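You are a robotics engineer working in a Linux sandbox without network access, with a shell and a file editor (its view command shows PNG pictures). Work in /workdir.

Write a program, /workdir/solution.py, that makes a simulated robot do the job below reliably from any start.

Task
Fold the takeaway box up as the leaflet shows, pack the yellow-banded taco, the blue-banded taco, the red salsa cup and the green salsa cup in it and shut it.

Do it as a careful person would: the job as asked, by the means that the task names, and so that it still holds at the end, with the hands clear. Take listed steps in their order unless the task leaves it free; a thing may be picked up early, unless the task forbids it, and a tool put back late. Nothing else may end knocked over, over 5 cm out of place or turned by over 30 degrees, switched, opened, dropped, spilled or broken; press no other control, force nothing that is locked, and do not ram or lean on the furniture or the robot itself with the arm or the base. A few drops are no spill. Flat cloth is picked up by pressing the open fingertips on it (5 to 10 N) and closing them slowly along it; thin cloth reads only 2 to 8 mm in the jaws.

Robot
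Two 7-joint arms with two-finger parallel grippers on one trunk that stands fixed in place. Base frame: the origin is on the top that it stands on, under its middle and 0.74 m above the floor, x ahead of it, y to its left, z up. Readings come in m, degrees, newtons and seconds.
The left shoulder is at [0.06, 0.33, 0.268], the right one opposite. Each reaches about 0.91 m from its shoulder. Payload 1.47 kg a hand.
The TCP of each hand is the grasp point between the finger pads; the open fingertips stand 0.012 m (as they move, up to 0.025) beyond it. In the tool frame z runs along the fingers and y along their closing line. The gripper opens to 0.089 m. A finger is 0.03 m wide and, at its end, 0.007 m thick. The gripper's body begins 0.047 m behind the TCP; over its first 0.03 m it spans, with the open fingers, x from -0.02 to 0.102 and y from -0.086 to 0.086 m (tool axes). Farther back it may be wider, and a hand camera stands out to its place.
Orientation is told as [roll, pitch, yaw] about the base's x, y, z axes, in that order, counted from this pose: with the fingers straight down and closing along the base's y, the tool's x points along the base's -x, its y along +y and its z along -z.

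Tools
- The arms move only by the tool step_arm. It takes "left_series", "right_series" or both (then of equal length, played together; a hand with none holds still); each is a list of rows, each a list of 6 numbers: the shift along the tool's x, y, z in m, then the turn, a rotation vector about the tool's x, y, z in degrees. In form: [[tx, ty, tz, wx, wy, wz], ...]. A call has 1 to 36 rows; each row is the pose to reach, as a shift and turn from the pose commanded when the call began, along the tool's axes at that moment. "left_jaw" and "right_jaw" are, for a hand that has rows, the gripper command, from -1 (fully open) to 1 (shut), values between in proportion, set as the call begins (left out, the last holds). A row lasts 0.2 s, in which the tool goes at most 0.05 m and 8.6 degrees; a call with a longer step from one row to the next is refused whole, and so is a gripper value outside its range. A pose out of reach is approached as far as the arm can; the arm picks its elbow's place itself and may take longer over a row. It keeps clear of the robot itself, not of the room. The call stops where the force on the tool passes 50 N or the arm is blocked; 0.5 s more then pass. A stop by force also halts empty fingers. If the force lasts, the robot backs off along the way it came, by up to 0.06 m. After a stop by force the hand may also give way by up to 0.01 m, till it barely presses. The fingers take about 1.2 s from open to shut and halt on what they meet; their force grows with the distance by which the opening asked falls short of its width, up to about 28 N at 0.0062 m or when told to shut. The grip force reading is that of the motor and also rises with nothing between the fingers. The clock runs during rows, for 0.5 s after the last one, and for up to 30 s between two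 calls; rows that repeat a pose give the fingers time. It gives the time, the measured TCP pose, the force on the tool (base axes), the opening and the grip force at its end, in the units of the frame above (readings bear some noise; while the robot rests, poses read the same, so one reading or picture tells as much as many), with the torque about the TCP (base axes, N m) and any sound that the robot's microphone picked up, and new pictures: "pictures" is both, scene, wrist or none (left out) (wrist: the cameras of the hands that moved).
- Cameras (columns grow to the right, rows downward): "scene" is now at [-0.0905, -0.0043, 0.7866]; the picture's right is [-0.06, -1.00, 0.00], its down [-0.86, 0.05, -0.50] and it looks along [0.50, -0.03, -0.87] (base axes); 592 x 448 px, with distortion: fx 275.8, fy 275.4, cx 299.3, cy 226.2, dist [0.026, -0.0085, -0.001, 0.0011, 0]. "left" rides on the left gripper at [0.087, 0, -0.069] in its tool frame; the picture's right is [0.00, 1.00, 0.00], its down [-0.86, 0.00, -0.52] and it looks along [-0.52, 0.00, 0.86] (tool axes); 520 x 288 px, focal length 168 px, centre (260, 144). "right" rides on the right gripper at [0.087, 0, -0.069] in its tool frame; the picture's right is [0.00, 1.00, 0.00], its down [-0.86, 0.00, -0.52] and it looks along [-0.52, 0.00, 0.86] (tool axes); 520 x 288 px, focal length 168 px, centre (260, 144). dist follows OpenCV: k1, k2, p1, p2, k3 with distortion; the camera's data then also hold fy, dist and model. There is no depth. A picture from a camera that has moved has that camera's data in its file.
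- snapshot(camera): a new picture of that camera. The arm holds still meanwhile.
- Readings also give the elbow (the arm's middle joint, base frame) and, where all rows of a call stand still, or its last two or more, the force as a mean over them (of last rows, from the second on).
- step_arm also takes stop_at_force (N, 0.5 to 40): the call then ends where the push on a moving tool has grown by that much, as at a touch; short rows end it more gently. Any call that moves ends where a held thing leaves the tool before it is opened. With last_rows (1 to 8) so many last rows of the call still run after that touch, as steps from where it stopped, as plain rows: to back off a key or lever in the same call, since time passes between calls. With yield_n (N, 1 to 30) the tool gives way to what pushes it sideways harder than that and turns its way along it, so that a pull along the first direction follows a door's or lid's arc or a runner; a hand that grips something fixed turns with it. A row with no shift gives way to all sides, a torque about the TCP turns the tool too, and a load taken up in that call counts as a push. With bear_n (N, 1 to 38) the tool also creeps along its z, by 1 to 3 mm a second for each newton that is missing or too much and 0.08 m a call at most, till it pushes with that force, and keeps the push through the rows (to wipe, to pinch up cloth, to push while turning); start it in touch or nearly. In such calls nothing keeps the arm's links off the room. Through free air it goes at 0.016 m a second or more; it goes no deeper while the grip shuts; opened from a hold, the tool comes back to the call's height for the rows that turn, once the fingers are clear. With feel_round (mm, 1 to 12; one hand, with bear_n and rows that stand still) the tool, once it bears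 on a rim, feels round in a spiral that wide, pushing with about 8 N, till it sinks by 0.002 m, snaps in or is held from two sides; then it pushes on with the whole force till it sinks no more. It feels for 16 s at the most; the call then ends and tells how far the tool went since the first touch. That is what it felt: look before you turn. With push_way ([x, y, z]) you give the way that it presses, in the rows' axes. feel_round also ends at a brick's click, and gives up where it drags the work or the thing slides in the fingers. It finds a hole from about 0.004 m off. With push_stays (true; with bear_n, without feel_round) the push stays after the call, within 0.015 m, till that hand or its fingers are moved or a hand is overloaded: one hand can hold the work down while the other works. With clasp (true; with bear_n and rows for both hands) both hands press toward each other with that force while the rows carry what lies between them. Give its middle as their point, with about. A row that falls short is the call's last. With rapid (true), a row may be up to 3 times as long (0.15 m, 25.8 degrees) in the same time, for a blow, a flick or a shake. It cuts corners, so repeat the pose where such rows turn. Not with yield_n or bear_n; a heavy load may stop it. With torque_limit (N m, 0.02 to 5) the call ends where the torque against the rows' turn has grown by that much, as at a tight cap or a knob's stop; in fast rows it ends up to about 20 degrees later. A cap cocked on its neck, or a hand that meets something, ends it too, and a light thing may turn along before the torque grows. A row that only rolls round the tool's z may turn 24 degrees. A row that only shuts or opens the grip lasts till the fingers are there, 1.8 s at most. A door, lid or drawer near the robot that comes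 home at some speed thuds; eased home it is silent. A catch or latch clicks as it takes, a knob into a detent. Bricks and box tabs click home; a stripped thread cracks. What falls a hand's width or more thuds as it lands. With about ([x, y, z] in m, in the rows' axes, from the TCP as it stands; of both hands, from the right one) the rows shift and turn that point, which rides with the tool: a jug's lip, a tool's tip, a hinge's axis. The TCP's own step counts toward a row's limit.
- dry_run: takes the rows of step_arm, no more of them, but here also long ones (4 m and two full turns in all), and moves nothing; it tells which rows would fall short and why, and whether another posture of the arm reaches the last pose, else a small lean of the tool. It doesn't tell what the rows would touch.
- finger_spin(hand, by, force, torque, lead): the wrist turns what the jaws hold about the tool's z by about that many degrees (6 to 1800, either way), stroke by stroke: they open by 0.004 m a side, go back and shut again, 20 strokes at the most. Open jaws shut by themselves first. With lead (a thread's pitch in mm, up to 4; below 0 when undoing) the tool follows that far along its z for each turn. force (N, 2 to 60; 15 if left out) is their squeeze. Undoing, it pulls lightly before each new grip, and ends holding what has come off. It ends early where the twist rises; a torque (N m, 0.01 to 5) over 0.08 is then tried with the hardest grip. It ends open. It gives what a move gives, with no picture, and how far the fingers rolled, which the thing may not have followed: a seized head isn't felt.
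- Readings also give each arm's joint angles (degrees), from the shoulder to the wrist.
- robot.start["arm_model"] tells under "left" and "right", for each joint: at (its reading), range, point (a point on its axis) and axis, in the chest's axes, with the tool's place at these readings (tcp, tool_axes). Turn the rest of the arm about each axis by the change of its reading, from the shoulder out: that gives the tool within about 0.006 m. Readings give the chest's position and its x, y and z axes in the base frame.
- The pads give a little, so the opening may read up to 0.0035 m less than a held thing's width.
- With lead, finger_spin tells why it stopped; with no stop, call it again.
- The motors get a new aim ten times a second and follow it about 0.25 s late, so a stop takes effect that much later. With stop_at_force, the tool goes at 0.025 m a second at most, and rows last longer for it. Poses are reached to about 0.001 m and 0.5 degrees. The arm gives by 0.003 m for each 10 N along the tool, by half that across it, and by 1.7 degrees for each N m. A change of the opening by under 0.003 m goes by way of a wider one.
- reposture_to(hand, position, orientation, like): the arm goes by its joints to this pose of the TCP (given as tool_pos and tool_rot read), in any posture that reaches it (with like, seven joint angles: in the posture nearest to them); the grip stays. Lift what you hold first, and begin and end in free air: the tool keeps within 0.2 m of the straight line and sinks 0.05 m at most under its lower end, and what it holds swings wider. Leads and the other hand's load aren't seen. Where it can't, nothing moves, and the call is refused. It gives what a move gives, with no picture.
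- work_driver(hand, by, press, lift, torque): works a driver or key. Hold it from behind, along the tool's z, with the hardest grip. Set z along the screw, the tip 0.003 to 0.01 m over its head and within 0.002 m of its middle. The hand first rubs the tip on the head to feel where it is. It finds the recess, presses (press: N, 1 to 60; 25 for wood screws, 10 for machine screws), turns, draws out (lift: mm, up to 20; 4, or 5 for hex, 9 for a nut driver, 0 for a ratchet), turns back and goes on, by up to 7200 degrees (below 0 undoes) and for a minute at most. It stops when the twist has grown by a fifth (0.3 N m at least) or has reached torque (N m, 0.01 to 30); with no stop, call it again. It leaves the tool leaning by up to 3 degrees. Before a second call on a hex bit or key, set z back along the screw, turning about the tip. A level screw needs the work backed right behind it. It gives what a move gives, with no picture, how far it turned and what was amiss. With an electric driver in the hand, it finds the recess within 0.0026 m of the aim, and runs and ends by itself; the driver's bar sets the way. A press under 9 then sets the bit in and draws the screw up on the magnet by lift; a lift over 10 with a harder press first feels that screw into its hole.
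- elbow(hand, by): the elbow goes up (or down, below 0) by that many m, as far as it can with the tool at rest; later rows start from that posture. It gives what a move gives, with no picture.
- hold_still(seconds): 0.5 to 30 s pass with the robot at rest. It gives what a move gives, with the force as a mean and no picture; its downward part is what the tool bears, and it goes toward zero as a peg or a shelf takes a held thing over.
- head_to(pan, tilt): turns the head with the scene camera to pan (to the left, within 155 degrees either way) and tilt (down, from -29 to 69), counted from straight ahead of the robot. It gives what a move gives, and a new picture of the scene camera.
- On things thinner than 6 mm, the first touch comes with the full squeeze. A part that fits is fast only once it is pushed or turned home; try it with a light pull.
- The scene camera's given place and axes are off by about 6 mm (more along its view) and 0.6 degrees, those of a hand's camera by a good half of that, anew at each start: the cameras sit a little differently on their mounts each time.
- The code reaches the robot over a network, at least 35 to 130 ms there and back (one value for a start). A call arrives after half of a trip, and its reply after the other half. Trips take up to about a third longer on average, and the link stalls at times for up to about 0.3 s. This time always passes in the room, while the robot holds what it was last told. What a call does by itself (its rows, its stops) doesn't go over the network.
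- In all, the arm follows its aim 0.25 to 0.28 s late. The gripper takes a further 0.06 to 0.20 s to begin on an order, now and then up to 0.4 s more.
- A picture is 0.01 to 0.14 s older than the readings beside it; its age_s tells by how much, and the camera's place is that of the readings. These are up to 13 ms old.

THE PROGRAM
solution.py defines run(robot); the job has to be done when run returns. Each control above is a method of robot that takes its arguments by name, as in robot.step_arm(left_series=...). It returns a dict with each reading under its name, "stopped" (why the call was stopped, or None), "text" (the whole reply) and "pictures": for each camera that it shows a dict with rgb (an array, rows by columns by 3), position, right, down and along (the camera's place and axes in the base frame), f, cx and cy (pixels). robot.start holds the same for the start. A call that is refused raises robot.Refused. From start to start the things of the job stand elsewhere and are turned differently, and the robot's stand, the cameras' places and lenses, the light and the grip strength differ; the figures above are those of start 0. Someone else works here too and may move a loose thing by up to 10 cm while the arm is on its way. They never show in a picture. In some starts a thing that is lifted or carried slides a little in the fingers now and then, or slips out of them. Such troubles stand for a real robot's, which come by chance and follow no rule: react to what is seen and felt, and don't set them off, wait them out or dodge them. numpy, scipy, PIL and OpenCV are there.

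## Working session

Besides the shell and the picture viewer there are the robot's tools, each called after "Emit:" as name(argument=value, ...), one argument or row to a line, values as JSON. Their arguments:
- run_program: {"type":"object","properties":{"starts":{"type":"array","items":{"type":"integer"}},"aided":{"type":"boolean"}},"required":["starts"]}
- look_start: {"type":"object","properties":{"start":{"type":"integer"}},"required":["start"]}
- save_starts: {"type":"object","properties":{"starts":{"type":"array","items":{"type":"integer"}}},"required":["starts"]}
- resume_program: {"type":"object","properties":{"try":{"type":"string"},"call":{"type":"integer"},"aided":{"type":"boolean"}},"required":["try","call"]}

Start 0 reads:
t: 0.0
left_tool_pos: [0.3863, 0.3026, 0.2938]
left_tool_rot: [0.0, 0.0, 0.0]
left_force: [-0.7, -0.2, -0.2]
left_ft_torque: [-0.03, -0.02, -0.02]
left_width: 0.089
left_grasp_force: 0.1
left_joint angles: [56.1, -40.4, -38.1, 132.5, -23.8, 82.0, -151.3]
left_elbow: [-0.0029, 0.4772, 0.5155]
right_tool_pos: [0.5439, -0.0938, 0.2565]
right_tool_rot: [0.0, 0.0, 0.0]
right_force: [0.6, 0.4, 0.6]
right_ft_torque: [0.0, -0.01, 0.01]
right_width: 0.0888
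right_grasp_force: 0.0
right_joint angles: [-12.5, 16.3, 44.2, 96.8, -11.9, 71.7, -145.7]
right_elbow: [0.1827, -0.3206, 0.54]
chest position: [0.0, 0.0, 0.2679]
chest axes: [[1.0, -0.0002, 0.0], [0.0002, 1.0, 0.0], [0.0, 0.0, 1.0]]
head pan, tilt: [-3.5, 59.9]
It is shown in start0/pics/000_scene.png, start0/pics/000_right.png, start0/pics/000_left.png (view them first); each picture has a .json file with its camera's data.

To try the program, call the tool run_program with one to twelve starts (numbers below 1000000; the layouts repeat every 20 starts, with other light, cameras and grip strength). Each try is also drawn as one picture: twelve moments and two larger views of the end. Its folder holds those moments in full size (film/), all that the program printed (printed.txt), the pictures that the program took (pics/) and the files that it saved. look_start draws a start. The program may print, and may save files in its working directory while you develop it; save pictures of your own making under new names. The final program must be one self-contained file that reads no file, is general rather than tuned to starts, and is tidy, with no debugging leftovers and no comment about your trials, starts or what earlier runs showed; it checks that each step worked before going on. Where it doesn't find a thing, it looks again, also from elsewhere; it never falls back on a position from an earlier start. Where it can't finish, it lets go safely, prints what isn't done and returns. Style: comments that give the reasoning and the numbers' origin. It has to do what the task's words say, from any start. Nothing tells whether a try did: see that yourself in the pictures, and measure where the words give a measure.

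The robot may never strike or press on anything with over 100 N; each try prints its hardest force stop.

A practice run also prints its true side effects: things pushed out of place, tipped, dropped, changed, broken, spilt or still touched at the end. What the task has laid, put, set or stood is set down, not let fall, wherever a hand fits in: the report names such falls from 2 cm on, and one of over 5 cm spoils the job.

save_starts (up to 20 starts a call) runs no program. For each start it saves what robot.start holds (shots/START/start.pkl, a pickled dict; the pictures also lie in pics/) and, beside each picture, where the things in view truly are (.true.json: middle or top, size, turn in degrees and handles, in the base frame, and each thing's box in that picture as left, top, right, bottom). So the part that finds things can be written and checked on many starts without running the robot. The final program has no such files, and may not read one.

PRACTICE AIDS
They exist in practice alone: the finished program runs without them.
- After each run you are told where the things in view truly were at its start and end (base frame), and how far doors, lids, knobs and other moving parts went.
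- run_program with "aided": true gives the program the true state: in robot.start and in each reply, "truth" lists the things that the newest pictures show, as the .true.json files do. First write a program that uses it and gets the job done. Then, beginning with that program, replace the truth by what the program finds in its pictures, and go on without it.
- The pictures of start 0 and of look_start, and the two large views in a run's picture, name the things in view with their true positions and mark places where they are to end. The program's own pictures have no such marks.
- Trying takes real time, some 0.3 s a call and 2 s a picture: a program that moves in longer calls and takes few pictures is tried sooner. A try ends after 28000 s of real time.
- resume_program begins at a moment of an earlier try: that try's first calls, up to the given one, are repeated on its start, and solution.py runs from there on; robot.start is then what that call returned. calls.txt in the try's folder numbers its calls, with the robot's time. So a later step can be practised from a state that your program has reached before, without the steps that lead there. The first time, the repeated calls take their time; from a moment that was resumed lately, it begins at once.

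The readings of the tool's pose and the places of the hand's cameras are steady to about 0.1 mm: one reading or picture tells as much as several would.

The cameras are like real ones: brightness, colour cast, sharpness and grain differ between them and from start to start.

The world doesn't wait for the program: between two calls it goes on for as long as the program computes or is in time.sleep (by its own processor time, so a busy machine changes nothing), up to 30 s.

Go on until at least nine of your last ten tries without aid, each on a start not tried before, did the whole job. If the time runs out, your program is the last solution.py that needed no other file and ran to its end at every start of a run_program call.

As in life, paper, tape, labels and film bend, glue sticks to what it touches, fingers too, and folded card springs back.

```bash
cd /workdir; ls -laR . | head -50; cat start0/pics/*.json; nproc; free -g; python3 -V
```

```text
.:
total 16
drwxr-xr-x  4 agent agent 4096 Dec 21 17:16 .
drwxr-xr-x 22 root  root  4096 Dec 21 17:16 ..
drwxr-xr-x  2 agent agent 4096 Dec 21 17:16 pics
drwxr-xr-x  3 agent agent 4096 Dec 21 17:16 start0

./pics:
total 8
drwxr-xr-x 2 agent agent 4096 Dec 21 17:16 .
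drwxr-xr-x 4 agent agent 4096 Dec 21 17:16 ..

./start0:
total 12
drwxr-xr-x 3 agent agent 4096 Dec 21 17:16 .
drwxr-xr-x 4 agent agent 4096 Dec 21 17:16 ..
drwxr-xr-x 2 agent agent 4096 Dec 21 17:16 pics

./start0/pics:
total 924
drwxr-xr-x 2 agent agent   4096 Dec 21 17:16 .
drwxr-xr-x 3 agent agent   4096 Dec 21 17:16 ..
-rw-r--r-- 1 agent agent    189 Jan  1  1970 000_left.json
-rw-r--r-- 1 agent agent 252528 Jan  1  1970 000_left.png
-rw-r--r-- 1 agent agent    196 Jan  1  1970 000_right.json
-rw-r--r-- 1 agent agent 260058 Jan  1  1970 000_right.png
-rw-r--r-- 1 agent agent    278 Jan  1  1970 000_scene.json
-rw-r--r-- 1 agent agent 407959 Jan  1  1970 000_scene.png
{"position": [0.3, 0.3022, 0.3614], "right": [0.0012, 1.0, 0.0009], "down": [0.856, -0.0015, 0.5169], "along": [0.5169, 0.0001, -0.856], "f": 168.5, "cx": 260.0, "cy": 144.0, "age_s": 0.03}{"position": [0.4583, -0.0928, 0.3259], "right": [0.0009, 1.0, 0.0013], "down": [0.8561, -0.0015, 0.5169], "along": [0.5169, 0.0006, -0.8561], "f": 168.5, "cx": 260.0, "cy": 144.0, "age_s": 0.047}{"position": [-0.0905, -0.0043, 0.7866], "right": [-0.0614, -0.9981, 0.0], "down": [-0.8637, 0.0531, -0.5012], "along": [0.5003, -0.0308, -0.8653], "f": 275.8, "cx": 299.3, "cy": 226.2, "fy": 275.4, "dist": [0.026, -0.0085, -0.001, 0.0011, 0], "model": "radial", "age_s": 0.046}2
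               total        used        free      shared  buff/cache   available
Mem:               3           0           3           0           0           3
Swap:              0           0           0
Python 3.13.15
```

View /workdir/start0/pics/000_scene.png

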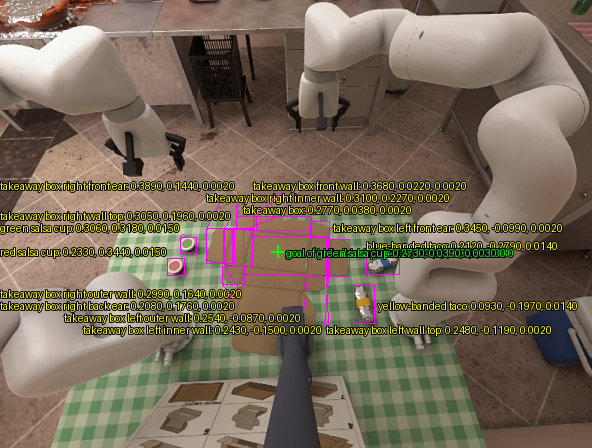

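View /workdir/start0/pics/000_right.png

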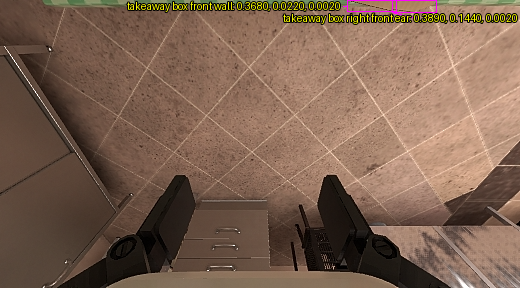

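View /workdir/start0/pics/000_left.png

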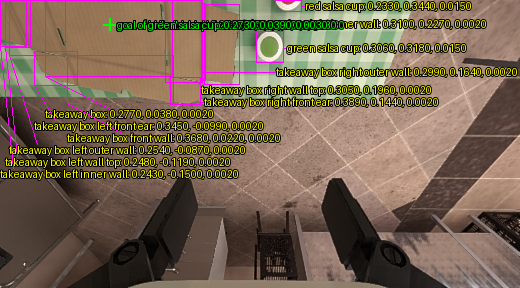

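Emit:
save_starts(
  starts=[0,1,2,3,4,5,6,7,8,9,10,11,12,13,14,15,16,17,18,19],
)

```text
shots/0: start.pkl, pics/000_scene.true.json, pics/000_right.true.json, pics/000_left.true.json
shots/1: start.pkl, pics/000_scene.true.json, pics/000_right.true.json, pics/000_left.true.json
shots/2: start.pkl, pics/000_scene.true.json, pics/000_right.true.json, pics/000_left.true.json
shots/3: start.pkl, pics/000_scene.true.json, pics/000_right.true.json, pics/000_left.true.json
shots/4: start.pkl, pics/000_scene.true.json, pics/000_right.true.json, pics/000_left.true.json
shots/5: start.pkl, pics/000_scene.true.json, pics/000_right.true.json, pics/000_left.true.json
shots/6: start.pkl, pics/000_scene.true.json, pics/000_right.true.json, pics/000_left.true.json
shots/7: start.pkl, pics/000_scene.true.json, pics/000_right.true.json, pics/000_left.true.json
shots/8: start.pkl, pics/000_scene.true.json, pics/000_right.true.json, pics/000_left.true.json
shots/9: start.pkl, pics/000_scene.true.json, pics/000_right.true.json, pics/000_left.true.json
shots/10: start.pkl, pics/000_scene.true.json, pics/000_right.true.json, pics/000_left.true.json
shots/11: start.pkl, pics/000_scene.true.json, pics/000_right.true.json, pics/000_left.true.json
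shots/12: start.pkl, pics/000_scene.true.json, pics/000_right.true.json, pics/000_left.true.json
shots/13: start.pkl, pics/000_scene.true.json, pics/000_right.true.json, pics/000_left.true.json
shots/14: start.pkl, pics/000_scene.true.json, pics/000_right.true.json, pics/000_left.true.json
shots/15: start.pkl, pics/000_scene.true.json, pics/000_right.true.json, pics/000_left.true.json
shots/16: start.pkl, pics/000_scene.true.json, pics/000_right.true.json, pics/000_left.true.json
shots/17: start.pkl, pics/000_scene.true.json, pics/000_right.true.json, pics/000_left.true.json
shots/18: start.pkl, pics/000_scene.true.json, pics/000_right.true.json, pics/000_left.true.json
shots/19: start.pkl, pics/000_scene.true.json, pics/000_right.true.json, pics/000_left.true.json
```

```bash
cd /workdir; ls -R shots/0; cat shots/0/pics/000_scene.true.json | python3 -m json.tool --compact; python3 -c "
import pickle
d=pickle.load(open('shots/0/start.pkl','rb'))
for k,v in d.items():
    if k=='pictures':
        for c,p in v.items(): print(c,{a:(b if a!='rgb' else b.shape) for a,b in p.items()})
    else: print(k,':',v)
"; pip list 2>/dev/null
```

```text
shots/0:
pics
start.pkl

shots/0/pics:
000_left.json
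000_left.png
000_left.true.json
000_right.json
000_right.png
000_right.true.json
000_scene.json
000_scene.png
000_scene.true.json
{"time_s":0.0,"things":[{"name":"takeaway box","centre":[0.277,0.038,0.002],"size":[0.196,0.128,0.003],"yaw":80.0,"tilt":0,"foot_top_z":[0.0,0.003],"box":[243,230,311,274]},{"name":"yellow-banded taco","centre":[0.093,-0.197,0.014],"size":[0.104,0.039,0.028],"yaw":5.0,"tilt":0,"foot_top_z":[0.0,0.028],"box":[353,285,374,323]},{"name":"takeaway box inside","top":[0.273,0.039,0.003],"size":[0.152,0.101],"yaw":80.0},{"name":"blue-banded taco","centre":[0.212,-0.279,0.014],"size":[0.104,0.039,0.028],"yaw":111.0,"tilt":0,"foot_top_z":[0.0,0.028],"box":[366,252,399,274]},{"name":"red salsa cup","centre":[0.233,0.344,0.015],"size":[0.046,0.044,0.03],"yaw":48.0,"tilt":0,"foot_top_z":[0.0,0.03],"box":[167,258,184,275]},{"name":"green salsa cup","centre":[0.306,0.318,0.015],"size":[0.046,0.044,0.03],"yaw":-81.0,"tilt":0,"foot_top_z":[0.0,0.03],"box":[180,237,196,253]},{"name":"takeaway box right inner wall","centre":[0.31,0.227,0.002],"handles":[[0.314,0.247,0.002]],"moves":"turns","axis":[0.98,-0.18,0.0],"pivot":[0.305,0.199,0.002],"now":0.0,"shut_open":[90.0,0.0],"box":[206,228,232,263]},{"name":"takeaway box right wall top","centre":[0.305,0.196,0.002],"moves":"turns","axis":[0.98,-0.18,0.0],"pivot":[0.304,0.192,0.002],"now":0.0,"shut_open":[90.0,0.0],"box":[223,229,234,263]},{"name":"takeaway box left front ear","centre":[0.345,-0.099,0.002],"handles":[[0.337,-0.122,0.002]],"moves":"turns","axis":[-0.98,0.18,0.0],"pivot":[0.352,-0.072,0.002],"now":-0.0,"shut_open":[90.0,0.0],"box":[310,221,329,237]},{"name":"takeaway box front wall","centre":[0.368,0.022,0.002],"moves":"turns","axis":[-0.18,-0.98,0.0],"pivot":[0.34,0.027,0.002],"now":0.0,"shut_open":[90.0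,0.0],"box":[253,216,311,236]},{"name":"takeaway box right front ear","centre":[0.389,0.144,0.002],"handles":[[0.389,0.168,0.002]],"moves":"turns","axis":[0.98,-0.18,0.0],"pivot":[0.386,0.115,0.002],"now":-0.0,"shut_open":[90.0,0.0],"box":[236,216,256,229]},{"name":"takeaway box right outer wall","centre":[0.299,0.164,0.002],"moves":"turns","axis":[0.98,-0.18,0.0],"pivot":[0.294,0.135,0.002],"now":0.0,"shut_open":[90.0,0.0],"box":[224,228,252,266]},{"name":"takeaway box right back ear","centre":[0.208,0.176,0.002],"handles":[[0.216,0.199,0.002]],"moves":"turns","axis":[0.98,-0.18,0.0],"pivot":[0.201,0.148,0.002],"now":0.0,"shut_open":[90.0,0.0],"box":[222,266,244,284]},{"name":"takeaway box left outer wall","centre":[0.254,-0.087,0.002],"moves":"turns","axis":[-0.98,0.18,0.0],"pivot":[0.259,-0.058,0.002],"now":0.0,"shut_open":[90.0,0.0],"box":[307,236,329,276]},{"name":"takeaway box left wall top","centre":[0.248,-0.119,0.002],"moves":"turns","axis":[-0.98,0.18,0.0],"pivot":[0.249,-0.115,0.002],"now":0.0,"shut_open":[90.0,0.0],"box":[326,239,331,275]},{"name":"takeaway box left inner wall","centre":[0.243,-0.15,0.002],"handles":[[0.239,-0.171,0.002]],"moves":"turns","axis":[-0.98,0.18,0.0],"pivot":[0.248,-0.122,0.002],"now":0.0,"shut_open":[90.0,0.0],"box":[328,239,349,276]}]}
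stopped : None
text : t: 0.0
left_tool_pos: [0.3863, 0.3026, 0.2938]
left_tool_rot: [0.0, 0.0, 0.0]
left_force: [-0.7, -0.2, -0.2]
left_ft_torque: [-0.03, -0.02, -0.02]
left_width: 0.089
left_grasp_force: 0.1
left_joint angles: [56.1, -40.4, -38.1, 132.5, -23.8, 82.0, -151.3]
left_elbow: [-0.0029, 0.4772, 0.5155]
right_tool_pos: [0.5439, -0.0938, 0.2565]
right_tool_rot: [0.0, 0.0, 0.0]
right_force: [0.6, 0.4, 0.6]
right_ft_torque: [0.0, -0.01, 0.01]
right_width: 0.0888
right_grasp_force: 0.0
right_joint angles: [-12.5, 16.3, 44.2, 96.8, -11.9, 71.7, -145.7]
right_elbow: [0.1827, -0.3206, 0.54]
chest position: [0.0, 0.0, 0.2679]
chest axes: [[1.0, -0.0002, 0.0], [0.0002, 1.0, 0.0], [0.0, 0.0, 1.0]]
head pan, tilt: [-3.5, 59.9]
t : 0.0
left_tool_pos : [0.3863, 0.3026, 0.2938]
left_tool_rot : [0.0, 0.0, 0.0]
left_force : [-0.7, -0.2, -0.2]
left_ft_torque : [-0.03, -0.02, -0.02]
left_width : 0.089
left_grasp_force : 0.1
left_joint angles : [56.1, -40.4, -38.1, 132.5, -23.8, 82.0, -151.3]
left_elbow : [-0.0029, 0.4772, 0.5155]
right_tool_pos : [0.5439, -0.0938, 0.2565]
right_tool_rot : [0.0, 0.0, 0.0]
right_force : [0.6, 0.4, 0.6]
right_ft_torque : [0.0, -0.01, 0.01]
right_width : 0.0888
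right_grasp_force : 0.0
right_joint angles : [-12.5, 16.3, 44.2, 96.8, -11.9, 71.7, -145.7]
right_elbow : [0.1827, -0.3206, 0.54]
chest position : [0.0, 0.0, 0.2679]
chest axes : [[1.0, -0.0002, 0.0], [0.0002, 1.0, 0.0], [0.0, 0.0, 1.0]]
head pan, tilt : [-3.5, 59.9]
scene {'position': array([-0.0905, -0.0043,  0.7866]), 'right': array([-0.0614, -0.9981,  0.    ]), 'down': array([-0.8637,  0.0531, -0.5012]), 'along': array([ 0.5003, -0.0308, -0.8653]), 'f': 275.8, 'cx': 299.3, 'cy': 226.2, 'fy': 275.4, 'dist': array([ 0.026 , -0.0085, -0.001 ,  0.0011,  0.    ]), 'model': 'radial', 'age_s': 0.046, 'rgb': (448, 592, 3)}
right {'position': array([ 0.4583, -0.0928,  0.3259]), 'right': array([9.0e-04, 1.0e+00, 1.3e-03]), 'down': array([ 0.8561, -0.0015,  0.5169]), 'along': array([ 5.169e-01,  6.000e-04, -8.561e-01]), 'f': 168.5, 'cx': 260.0, 'cy': 144.0, 'age_s': 0.047, 'rgb': (288, 520, 3)}
left {'position': array([0.3   , 0.3022, 0.3614]), 'right': array([1.2e-03, 1.0e+00, 9.0e-04]), 'down': array([ 0.856 , -0.0015,  0.5169]), 'along': array([ 5.169e-01,  1.000e-04, -8.560e-01]), 'f': 168.5, 'cx': 260.0, 'cy': 144.0, 'age_s': 0.03, 'rgb': (288, 520, 3)}
arm_model : {'left': {'at': [56.13, -40.4, -38.14, 132.52, -23.84, 82.01, -151.26], 'range': [[-175.0, 175.0], [-116.0, 118.0], [-175.0, 175.0], [-3.0, 181.0], [-175.0, 175.0], [-95.0, 178.0], [-175.0, 175.0]], 'point': [[0.06, 0.33, 0.0], [0.06, 0.33, 0.0], [-0.0458, 0.4877, 0.2232], [-0.0014, 0.4796, 0.2499], [0.3197, 0.3391, 0.2725], [0.3197, 0.3391, 0.2725], [0.3863, 0.3026, 0.1755]], 'axis': [[0.0, 0.0, -1.0], [0.8303, 0.5574, 0.0], [0.3612, -0.5381, -0.7616], [0.3908, 0.8289, -0.4003], [-0.8681, 0.4765, 0.139], [0.4811, 0.8767, 0.0], [0.0, 0.0, 1.0]], 'slides': [False, False, False, False, False, False, False], 'tcp':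 [0.3863, 0.3026, 0.0257], 'tool_axes': [[-1.0, 0.0002, 0.0], [0.0002, 1.0, 0.0], [0.0, 0.0, -1.0]]}, 'right': {'at': [-12.51, 16.3, 44.18, 96.79, -11.88, 71.71, -145.7], 'range': [[-175.0, 175.0], [-116.0, 118.0], [-175.0, 175.0], [-3.0, 181.0], [-175.0, 175.0], [-95.0, 178.0], [-175.0, 175.0]], 'point': [[0.06, -0.33, 0.0], [0.06, -0.33, 0.0], [0.1403, -0.3478, 0.2813], [0.1835, -0.3199, 0.2707], [0.4809, -0.1365, 0.2354], [0.4809, -0.1365, 0.2354], [0.5437, -0.0937, 0.1384]], 'axis': [[0.0, 0.0, 1.0], [0.2166, 0.9763, 0.0], [0.274, -0.0608, 0.9598], [-0.4978, 0.845, 0.1956], [0.7847, 0.5348, -0.3134], [-0.5632, 0.8263, 0.0001], [0.0003, 0.0003, -1.0]], 'slides': [False, False, False, False, False, False, False], 'tcp': [0.5438, -0.0937, -0.0114], 'tool_axes': [[-1.0, 0.0003, -0.0003], [0.0003, 1.0, 0.0003], [0.0003, 0.0003, -1.0]]}}
```

```bash
cd /workdir; python3 -c "
import json,pickle
for s in range(20):
    th={}
    for c in ['scene','left','right']:
        for t in json.load(open(f'shots/{s}/pics/000_{c}.true.json'))['things']: th.setdefault(t['name'],t)
    d=pickle.load(open(f'shots/{s}/start.pkl','rb'))
    print(s, d['chest position'], d['head pan, tilt'], d['pictures']['scene']['position'], d['left_tool_pos'], d['right_tool_pos'])
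    for n,t in th.items():
        if 'moves' not in t: print('   ',n,t.get('centre',t.get('top')),t.get('size'),t.get('yaw'))
    print('   ',[n.replace('takeaway box ','') for n,t in th.items() if 'moves' in t])
"
python3 -c "
from PIL import Image
ims=[Image.open(f'/workdir/shots/{s}/pics/000_scene.png') for s in range(20)]
for k in range(2):
    W=Image.new('RGB',(592*3,448*3))
    for i,im in enumerate(ims[k*9:k*9+9]): W.paste(im,((i%3)*592,(i//3)*448))
    W.save(f'/tmp/m{k}.png')
"
```

```text
0 [0.0, 0.0, 0.2679] [-3.5, 59.9] [-0.0905 -0.0043  0.7866] [0.3863, 0.3026, 0.2938] [0.5439, -0.0938, 0.2565]
    takeaway box [0.277, 0.038, 0.002] [0.196, 0.128, 0.003] 80.0
    yellow-banded taco [0.093, -0.197, 0.014] [0.104, 0.039, 0.028] 5.0
    takeaway box inside [0.273, 0.039, 0.003] [0.152, 0.101] 80.0
    blue-banded taco [0.212, -0.279, 0.014] [0.104, 0.039, 0.028] 111.0
    red salsa cup [0.233, 0.344, 0.015] [0.046, 0.044, 0.03] 48.0
    green salsa cup [0.306, 0.318, 0.015] [0.046, 0.044, 0.03] -81.0
    ['right inner wall', 'right wall top', 'left front ear', 'front wall', 'right front ear', 'right outer wall', 'right back ear', 'left outer wall', 'left wall top', 'left inner wall']
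1 [0.0001, 0.0, 0.2679] [12.5, 66.5] [-0.1003  0.0132  0.779 ] [0.3783, 0.2668, 0.2918] [0.3885, -0.0499, 0.3346]
    takeaway box [0.256, 0.061, 0.002] [0.196, 0.128, 0.003] 109.0
    yellow-banded taco [0.146, -0.191, 0.014] [0.104, 0.039, 0.028] 112.0
    takeaway box inside [0.252, 0.06, 0.003] [0.152, 0.101] 109.0
    blue-banded taco [0.301, -0.331, 0.014] [0.104, 0.039, 0.028] 68.0
    green salsa cup [0.336, 0.418, 0.015] [0.046, 0.044, 0.03] 117.0
    ['right front ear', 'left front ear', 'front wall', 'right wall top', 'right outer wall', 'left wall top', 'left outer wall', 'right inner wall', 'left inner wall', 'left back ear', 'right back ear']
2 [0.0, -0.0001, 0.2679] [-8.5, 64.3] [-0.0966 -0.0094  0.7814] [0.3897, 0.0391, 0.2913] [0.4546, -0.3242, 0.258]
    takeaway box [0.255, -0.086, 0.002] [0.196, 0.128, 0.003] 79.0
    yellow-banded taco [0.343, -0.319, 0.014] [0.104, 0.039, 0.028] -39.0
    takeaway box inside [0.251, -0.085, 0.003] [0.152, 0.101] 79.0
    blue-banded taco [0.219, -0.377, 0.014] [0.104, 0.039, 0.028] -79.0
    red salsa cup [0.098, 0.193, 0.015] [0.046, 0.044, 0.03] -146.0
    green salsa cup [0.19, 0.233, 0.015] [0.046, 0.044, 0.03] 37.0
    ['right front ear', 'left front ear', 'right wall top', 'right outer wall', 'right inner wall', 'front wall', 'left inner wall', 'right back ear', 'left wall top', 'left outer wall']
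3 [0.0001, -0.0001, 0.268] [-1.4, 61.6] [-0.0925 -0.0016  0.7845] [0.4995, 0.3324, 0.2728] [0.3847, -0.0725, 0.3086]
    takeaway box [0.226, 0.087, 0.002] [0.196, 0.128, 0.003] 87.0
    yellow-banded taco [0.222, -0.231, 0.014] [0.104, 0.039, 0.028] -47.0
    takeaway box inside [0.222, 0.087, 0.003] [0.152, 0.101] 87.0
    blue-banded taco [0.277, -0.345, 0.014] [0.104, 0.039, 0.028] 19.0
    red salsa cup [0.364, 0.384, 0.015] [0.046, 0.044, 0.03] -133.0
    ['left front ear', 'right front ear', 'left wall top', 'left outer wall', 'front wall', 'left inner wall', 'right inner wall', 'right wall top', 'right outer wall', 'left back ear', 'back wall']
4 [0.0002, -0.0001, 0.2679] [11.9, 61.8] [-0.0941  0.0139  0.7843] [0.4452, 0.4553, 0.3137] [0.4603, -0.0456, 0.2519]
    takeaway box [0.273, 0.063, 0.002] [0.196, 0.128, 0.003] 92.0
    yellow-banded taco [0.268, -0.254, 0.014] [0.104, 0.039, 0.028] -49.0
    takeaway box inside [0.269, 0.063, 0.003] [0.152, 0.101] 92.0
    blue-banded taco [0.151, -0.193, 0.014] [0.104, 0.039, 0.028] -50.0
    red salsa cup [0.314, 0.408, 0.015] [0.046, 0.044, 0.03] -126.0
    ['left front ear', 'front wall', 'left outer wall', 'left wall top', 'left inner wall', 'right front ear', 'left back ear', 'back wall', 'right outer wall', 'right inner wall', 'right wall top']
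5 [-0.0002, 0.0003, 0.2679] [12.4, 64.3] [-0.0975  0.0137  0.7814] [0.4131, 0.3383, 0.2858] [0.4612, -0.0397, 0.2474]
    takeaway box [0.25, 0.051, 0.002] [0.196, 0.128, 0.003] 86.0
    yellow-banded taco [0.077, -0.144, 0.014] [0.104, 0.039, 0.028] 110.0
    takeaway box inside [0.246, 0.051, 0.003] [0.152, 0.101] 86.0
    blue-banded taco [0.208, -0.247, 0.014] [0.104, 0.039, 0.028] -72.0
    red salsa cup [0.276, 0.365, 0.015] [0.046, 0.044, 0.03] 160.0
    green salsa cup [0.314, 0.476, 0.015] [0.046, 0.044, 0.03] 38.0
    ['left front ear', 'front wall', 'left outer wall', 'right inner wall', 'right front ear', 'left wall top', 'right wall top', 'left inner wall', 'right outer wall', 'left back ear']
6 [-0.0003, -0.0001, 0.2678] [-21.7, 66.2] [-0.1027 -0.0228  0.7794] [0.4616, -0.0335, 0.2891] [0.0871, -0.7297, 0.3399]
    takeaway box [0.182, -0.067, 0.002] [0.196, 0.128, 0.003] 120.0
    yellow-banded taco [0.23, -0.381, 0.014] [0.104, 0.039, 0.028] -167.0
    takeaway box inside [0.178, -0.069, 0.003] [0.152, 0.101] 120.0
    blue-banded taco [0.112, -0.494, 0.014] [0.104, 0.039, 0.028] -22.0
    red salsa cup [0.284, 0.193, 0.015] [0.046, 0.044, 0.03] 54.0
    green salsa cup [0.2, 0.218, 0.015] [0.046, 0.044, 0.03] 139.0
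    ['left front ear', 'front wall', 'left outer wall', 'left wall top', 'left inner wall', 'right front ear']
7 [-0.0001, -0.0, 0.268] [10.8, 68.4] [-0.1021  0.011   0.7762] [0.3644, 0.2855, 0.3413] [0.4436, -0.1317, 0.2832]
    takeaway box [0.276, 0.055, 0.002] [0.196, 0.128, 0.003] 64.0
    yellow-banded taco [0.079, -0.192, 0.014] [0.104, 0.039, 0.028] 58.0
    takeaway box inside [0.272, 0.056, 0.003] [0.152, 0.101] 64.0
    blue-banded taco [0.269, -0.307, 0.014] [0.104, 0.039, 0.028] -139.0
    red salsa cup [0.346, 0.324, 0.015] [0.046, 0.044, 0.03] 79.0
    green salsa cup [0.202, 0.375, 0.015] [0.046, 0.044, 0.03] -73.0
    ['left front ear', 'front wall', 'right inner wall', 'right wall top', 'right outer wall', 'left outer wall', 'right back ear', 'left wall top', 'left inner wall', 'right front ear']
8 [0.0, -0.0001, 0.268] [2.4, 70.6] [-0.1046  0.0023  0.7749] [0.4564, 0.4499, 0.2685] [0.4586, -0.0621, 0.2351]
    takeaway box [0.259, 0.098, 0.002] [0.196, 0.128, 0.003] 115.0
    yellow-banded taco [0.043, -0.164, 0.014] [0.104, 0.039, 0.028] 147.0
    takeaway box inside [0.255, 0.097, 0.003] [0.152, 0.101] 115.0
    blue-banded taco [0.303, -0.311, 0.014] [0.104, 0.039, 0.028] -159.0
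    red salsa cup [0.329, 0.368, 0.015] [0.046, 0.044, 0.03] 52.0
    ['left front ear', 'left inner wall', 'left wall top', 'left outer wall', 'front wall', 'left back ear', 'right front ear', 'back wall', 'left lid wing', 'right inner wall', 'right wall top']
9 [0.0001, 0.0, 0.2682] [0.9, 62.6] [-0.0937  0.0011  0.7834] [0.3738, 0.2725, 0.3214] [0.4494, -0.1103, 0.2704]
    takeaway box [0.252, 0.03, 0.002] [0.196, 0.128, 0.003] 53.0
    yellow-banded taco [0.269, -0.341, 0.014] [0.104, 0.039, 0.028] 116.0
    takeaway box inside [0.248, 0.032, 0.003] [0.152, 0.101] 53.0
    blue-banded taco [0.076, -0.187, 0.014] [0.104, 0.039, 0.028] 151.0
    red salsa cup [0.239, 0.415, 0.015] [0.046, 0.044, 0.03] 137.0
    green salsa cup [0.327, 0.348, 0.015] [0.046, 0.044, 0.03] 154.0
    ['front wall', 'right front ear', 'right inner wall', 'left front ear', 'right wall top', 'right outer wall', 'right back ear', 'right lid wing', 'left outer wall', 'left wall top']
10 [0.0, -0.0001, 0.268] [0.1, 70.1] [-1.033e-01  1.000e-04  7.737e-01] [0.464, 0.2424, 0.2446] [0.4553, -0.0839, 0.2769]
    takeaway box [0.244, 0.046, 0.002] [0.196, 0.128, 0.003] 65.0
    yellow-banded taco [0.276, -0.335, 0.014] [0.104, 0.039, 0.028] -30.0
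    takeaway box inside [0.241, 0.047, 0.003] [0.152, 0.101] 65.0
    blue-banded taco [0.053, -0.225, 0.014] [0.104, 0.039, 0.028] 156.0
    red salsa cup [0.191, 0.285, 0.015] [0.046, 0.044, 0.03] 161.0
    green salsa cup [0.244, 0.399, 0.015] [0.046, 0.044, 0.03] -3.0
    ['right inner wall', 'right front ear', 'right wall top', 'right outer wall', 'front wall', 'left front ear', 'right back ear', 'left outer wall', 'left wall top', 'left inner wall']
11 [-0.0, 0.0001, 0.2682] [-18.8, 68.2] [-0.1044 -0.019   0.7773] [0.4904, -0.0336, 0.2655] [0.0684, -0.7302, 0.306]
    takeaway box [0.169, -0.104, 0.002] [0.196, 0.128, 0.003] 73.0
    yellow-banded taco [0.245, -0.364, 0.014] [0.104, 0.039, 0.028] 169.0
    takeaway box inside [0.165, -0.103, 0.003] [0.152, 0.101] 73.0
    blue-banded taco [0.057, -0.479, 0.014] [0.104, 0.039, 0.028] -73.0
    red salsa cup [0.13, 0.202, 0.015] [0.046, 0.044, 0.03] -150.0
    green salsa cup [0.203, 0.212, 0.015] [0.046, 0.044, 0.03] 7.0
    ['right front ear', 'front wall', 'right wall top', 'right inner wall', 'right outer wall', 'left front ear']
12 [0.0001, -0.0, 0.268] [4.7, 61.6] [-0.0927  0.0056  0.7845] [0.4174, 0.1999, 0.312] [0.4367, -0.1532, 0.2558]
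    takeaway box [0.235, 0.066, 0.002] [0.196, 0.128, 0.003] 106.0
    yellow-banded taco [0.319, -0.336, 0.014] [0.104, 0.039, 0.028] -53.0
    takeaway box inside [0.231, 0.065, 0.003] [0.152, 0.101] 106.0
    blue-banded taco [0.158, -0.267, 0.014] [0.104, 0.039, 0.028] 101.0
    red salsa cup [0.341, 0.288, 0.015] [0.046, 0.044, 0.03] -14.0
    green salsa cup [0.27, 0.352, 0.015] [0.046, 0.044, 0.03] 97.0
    ['left front ear', 'left inner wall', 'left wall top', 'left outer wall', 'right front ear', 'front wall', 'left back ear', 'right outer wall', 'right wall top', 'right inner wall']
13 [0.0001, 0.0002, 0.268] [1.5, 59.3] [-0.0896  0.0018  0.7873] [0.3943, 0.2423, 0.3018] [0.4522, -0.0995, 0.2802]
    takeaway box [0.248, 0.02, 0.002] [0.196, 0.128, 0.003] 87.0
    yellow-banded taco [0.28, -0.264, 0.014] [0.104, 0.039, 0.028] 170.0
    takeaway box inside [0.244, 0.02, 0.003] [0.152, 0.101] 87.0
    blue-banded taco [0.095, -0.182, 0.014] [0.104, 0.039, 0.028] 42.0
    red salsa cup [0.234, 0.329, 0.015] [0.046, 0.044, 0.03] -84.0
    green salsa cup [0.302, 0.304, 0.015] [0.046, 0.044, 0.03] -5.0
    ['left front ear', 'front wall', 'right front ear', 'right inner wall', 'right wall top', 'right outer wall', 'left outer wall', 'left wall top', 'left inner wall', 'right back ear']
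14 [-0.0002, 0.0, 0.268] [10.6, 67.3] [-0.0998  0.0112  0.7753] [0.4, 0.2824, 0.2622] [0.3898, -0.0362, 0.29]
    takeaway box [0.243, 0.103, 0.002] [0.196, 0.128, 0.003] 77.0
    yellow-banded taco [0.276, -0.258, 0.014] [0.104, 0.039, 0.028] -8.0
    takeaway box inside [0.239, 0.104, 0.003] [0.152, 0.101] 77.0
    blue-banded taco [0.108, -0.184, 0.014] [0.104, 0.039, 0.028] -12.0
    red salsa cup [0.276, 0.387, 0.015] [0.046, 0.044, 0.03] 95.0
    green salsa cup [0.381, 0.282, 0.015] [0.046, 0.044, 0.03] -160.0
    ['right front ear', 'right inner wall', 'right wall top', 'right outer wall', 'left front ear', 'front wall', 'left outer wall', 'right back ear', 'left wall top', 'left inner wall']
15 [0.0001, -0.0, 0.2681] [-17.8, 67.9] [-0.1036 -0.0181  0.7777] [0.5434, -0.004, 0.2352] [0.1042, -0.7282, 0.2984]
    takeaway box [0.2, -0.049, 0.002] [0.196, 0.128, 0.003] 82.0
    yellow-banded taco [0.205, -0.375, 0.014] [0.104, 0.039, 0.028] -159.0
    takeaway box inside [0.196, -0.049, 0.003] [0.152, 0.101] 82.0
    blue-banded taco [0.168, -0.497, 0.014] [0.104, 0.039, 0.028] 57.0
    red salsa cup [0.025, 0.221, 0.015] [0.046, 0.044, 0.03] -139.0
    green salsa cup [0.247, 0.258, 0.015] [0.046, 0.044, 0.03] 175.0
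    ['right front ear', 'front wall', 'left front ear', 'right outer wall', 'right wall top', 'right inner wall']
16 [0.0, -0.0, 0.268] [7.5, 69.1] [-0.1029  0.0075  0.7764] [0.4701, 0.4488, 0.2968] [0.4628, -0.0052, 0.2611]
    takeaway box [0.25, 0.114, 0.002] [0.196, 0.128, 0.003] 85.0
    yellow-banded taco [0.079, -0.167, 0.014] [0.104, 0.039, 0.028] -168.0
    takeaway box inside [0.246, 0.115, 0.003] [0.152, 0.101] 85.0
    blue-banded taco [0.235, -0.32, 0.014] [0.104, 0.039, 0.028] -82.0
    red salsa cup [0.338, 0.374, 0.015] [0.046, 0.044, 0.03] -73.0
    ['left front ear', 'front wall', 'left outer wall', 'left wall top', 'left inner wall', 'right front ear', 'right inner wall', 'right wall top', 'left back ear', 'right outer wall', 'back wall']
17 [0.0001, 0.0001, 0.2679] [-1.2, 64.0] [-0.0954 -0.0013  0.7818] [0.4936, 0.2933, 0.2354] [0.4452, -0.1264, 0.2818]
    takeaway box [0.251, 0.046, 0.002] [0.196, 0.128, 0.003] 106.0
    yellow-banded taco [0.274, -0.207, 0.014] [0.104, 0.039, 0.028] -153.0
    takeaway box inside [0.247, 0.044, 0.003] [0.152, 0.101] 106.0
    blue-banded taco [0.325, -0.338, 0.014] [0.104, 0.039, 0.028] -36.0
    red salsa cup [0.304, 0.354, 0.015] [0.046, 0.044, 0.03] 84.0
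    green salsa cup [0.215, 0.402, 0.015] [0.046, 0.044, 0.03] 51.0
    ['left front ear', 'left inner wall', 'right front ear', 'left wall top', 'left outer wall', 'front wall', 'left back ear', 'right wall top', 'right inner wall', 'right outer wall']
18 [-0.0, 0.0002, 0.268] [10.0, 62.4] [-0.0944  0.0116  0.7837] [0.1136, 0.7269, 0.3364] [0.4624, 0.0184, 0.2555]
    takeaway box [0.251, 0.105, 0.002] [0.196, 0.128, 0.003] 89.0
    yellow-banded taco [0.309, -0.213, 0.014] [0.104, 0.039, 0.028] -87.0
    takeaway box inside [0.247, 0.105, 0.003] [0.152, 0.101] 89.0
    blue-banded taco [0.225, -0.248, 0.014] [0.104, 0.039, 0.028] 106.0
    red salsa cup [0.261, 0.39, 0.015] [0.046, 0.044, 0.03] -143.0
    green salsa cup [0.165, 0.451, 0.015] [0.046, 0.044, 0.03] -120.0
    ['left front ear', 'front wall', 'left outer wall', 'left wall top', 'left inner wall', 'right front ear', 'right outer wall', 'left back ear', 'back wall', 'right wall top']
19 [0.0002, -0.0, 0.2681] [0.4, 61.6] [-9.240e-02  5.000e-04  7.846e-01] [0.3807, 0.0912, 0.2915] [0.4458, -0.3161, 0.266]
    takeaway box [0.209, -0.059, 0.002] [0.196, 0.128, 0.003] 123.0
    yellow-banded taco [0.221, -0.34, 0.014] [0.104, 0.039, 0.028] 117.0
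    takeaway box inside [0.205, -0.061, 0.003] [0.152, 0.101] 123.0
    blue-banded taco [0.318, -0.328, 0.014] [0.104, 0.039, 0.028] -92.0
    red salsa cup [0.244, 0.24, 0.015] [0.046, 0.044, 0.03] 18.0
    green salsa cup [0.213, 0.369, 0.015] [0.046, 0.044, 0.03] -107.0
    ['left inner wall', 'front wall', 'left wall top', 'right front ear', 'left front ear', 'left outer wall', 'left back ear', 'right outer wall', 'right wall top', 'right inner wall']
```

View /tmp/m0.png

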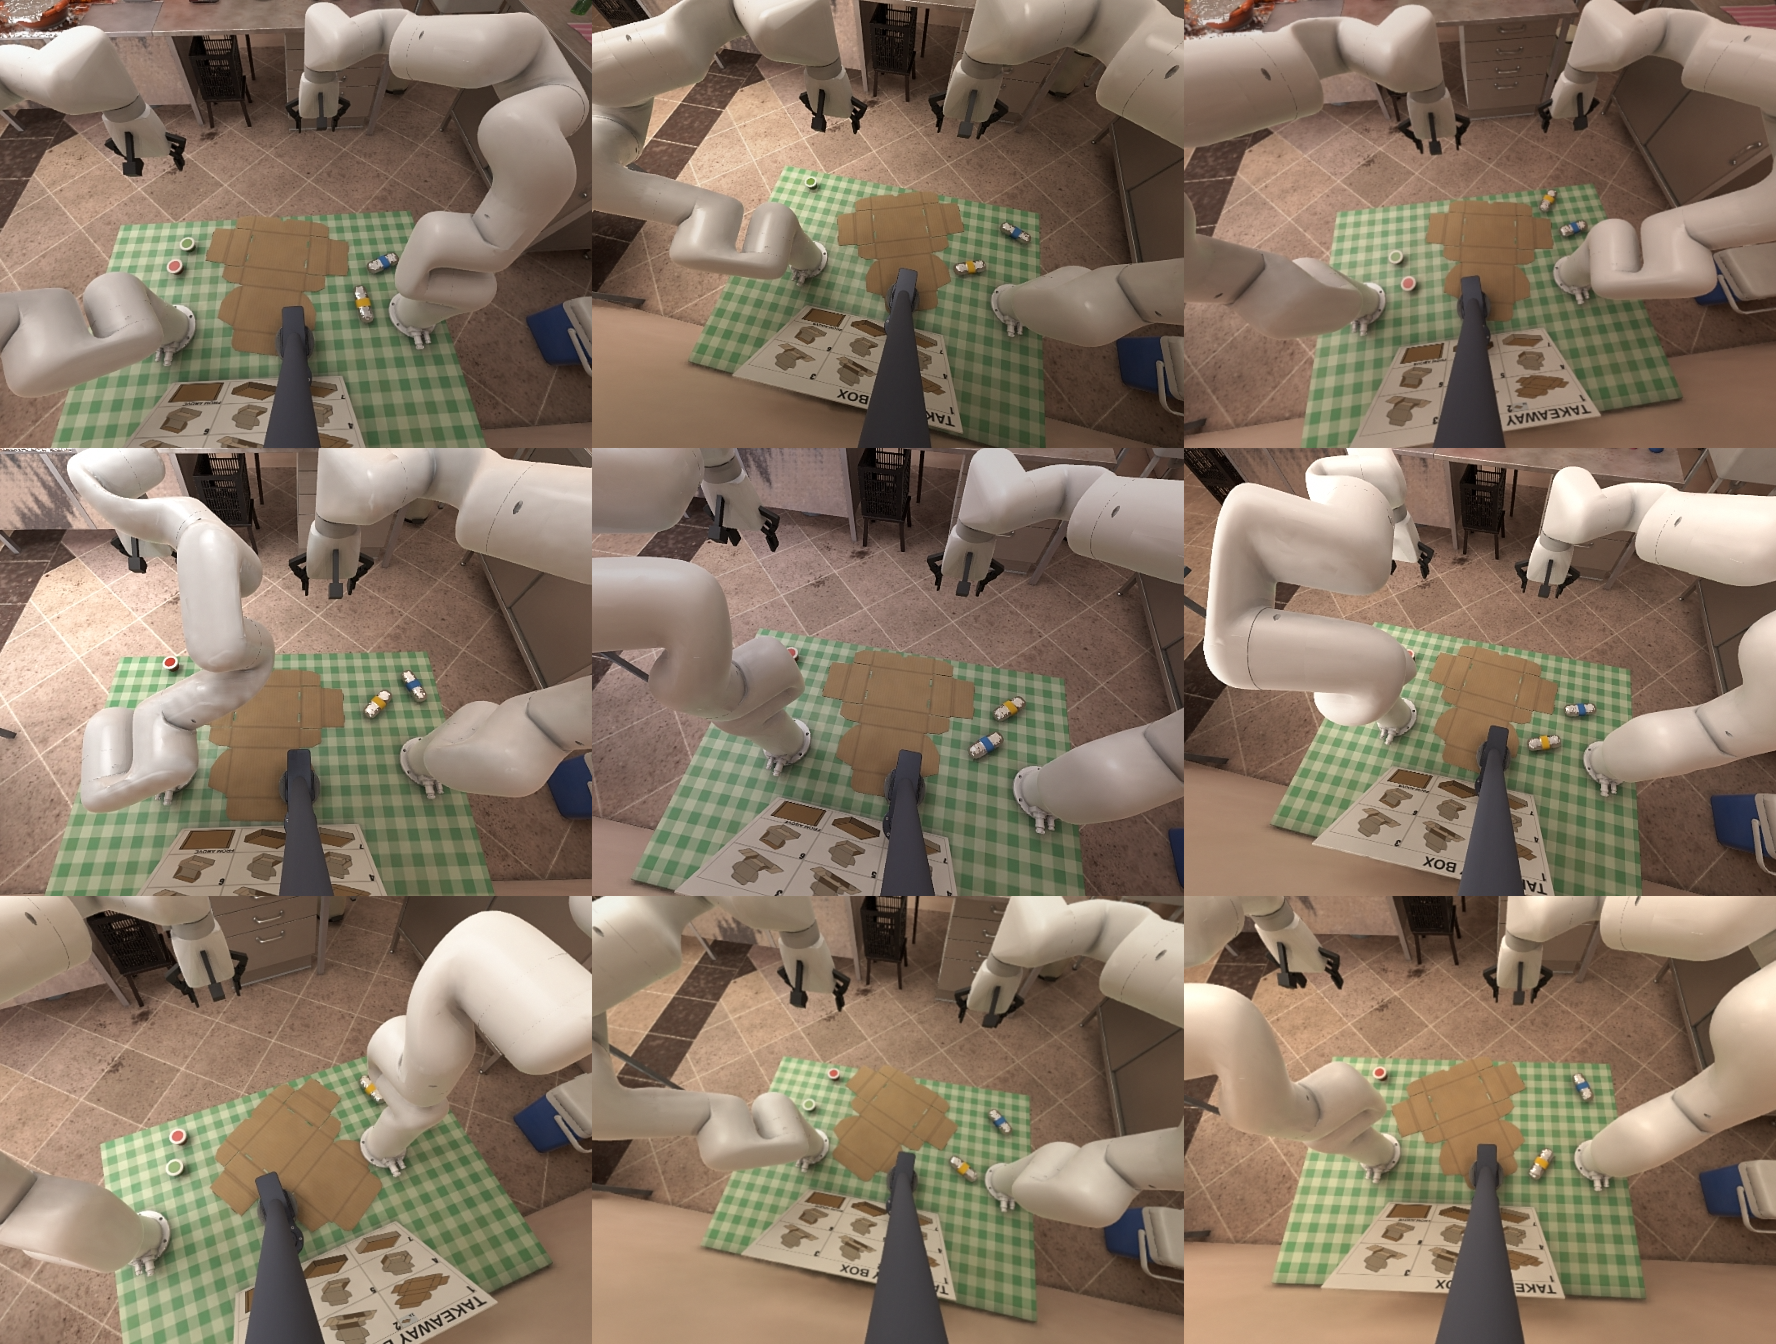

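```bash
mkdir -p /workdir/dev && cd /workdir && cat > dev/base.py <<'EOF'
import numpy as np, cv2, math, pickle, json
from scipy.spatial.transform import Rotation as Rot, Slerp
R0 = np.diag([-1., 1., -1.])
def rpy2R(r): return Rot.from_euler('xyz', r, degrees=True).as_matrix() @ R0
def R2rpy(R): return Rot.from_matrix(R @ R0).as_euler('xyz', degrees=True)
def unit(v):
    v = np.asarray(v, float); return v / np.linalg.norm(v)
def Rzx(z, x):
    z = unit(z); x = np.asarray(x, float); x = unit(x - z * (x @ z))
    return np.column_stack([x, np.cross(z, x), z])
class Bot:
    def __init__(s, robot):
        s.r = robot; s.last = robot.start
        s.cmd = {h: s.meas(h) for h in ('left', 'right')}
    def meas(s, h): return np.array(s.last[h + '_tool_pos']), rpy2R(s.last[h + '_tool_rot'])
    def go(s, h, p, R, jaw=None, v=0.045, w=8, **kw):
        p0, Ra = s.cmd[h]; p = np.array(p, float)
        rv = Rot.from_matrix(Ra.T @ R).as_rotvec()
        n = max(1, math.ceil(np.linalg.norm(p - p0) / v), math.ceil(np.degrees(np.linalg.norm(rv)) / w))
        rows = [list(Ra.T @ (p - p0) * k / n) + list(np.degrees(rv) * k / n) for k in range(1, n + 1)]
        a = {h + '_series': rows}
        if jaw is not None: a[h + '_jaw'] = jaw
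        s.last = s.r.step_arm(**a, **kw); s.cmd[h] = (p, R)
        if s.last['stopped']: print('STOP', s.last['stopped']); s.cmd[h] = s.meas(h)
        return s.last
    def repo(s, h, p, R, like=None):
        kw = {} if like is None else {'like': like}
        s.last = s.r.reposture_to(hand=h, position=list(map(float,p)), orientation=list(map(float,R2rpy(R))), **kw); s.cmd[h] = (np.array(p, float), R)
        return s.last
EOF
cat dev/base.py > solution.py; cat >> solution.py <<'EOF'
def run(robot):
    b = Bot(robot)
    print(robot.start.get('truth'))
    for pan in (150,-150):
        r = robot.head_to(pan=pan, tilt=69)
    print(r['text'])
    robot.head_to(pan=0, tilt=69)
    r=b.go('left', [0.36, 0.04, 0.2], rpy2R([0, 30, 0]), pictures='both'); print(r['text'])
    r=b.go('left', [0.25, 0.04, 0.16], rpy2R([0, 30, 0]), pictures='both'); print(r['text'])
    r=b.go('left', [0.28, 0.12, 0.07], rpy2R([0, 30, 0]), pictures='wrist')
    r=b.go('left', [0.28, -0.06, 0.07], rpy2R([0, 30, 0]), pictures='wrist')
    r=b.go('left', [0.12, 0.12, 0.1], rpy2R([0, 30, 0]), pictures='wrist')
    r=b.go('left', [0.12, 0.14, 0.25], rpy2R([0, 30, 0]), pictures='wrist')
    for p in ([0.0,0.14,0.3],[-0.1,0.13,0.3],[-0.15,0.13,0.25]):
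        try:
            r=b.go('left', p, rpy2R([0, 70, 0]), pictures='both'); print(r['text'])
        except robot.Refused as e: print(e)
EOF
```

```text
(no output)
```

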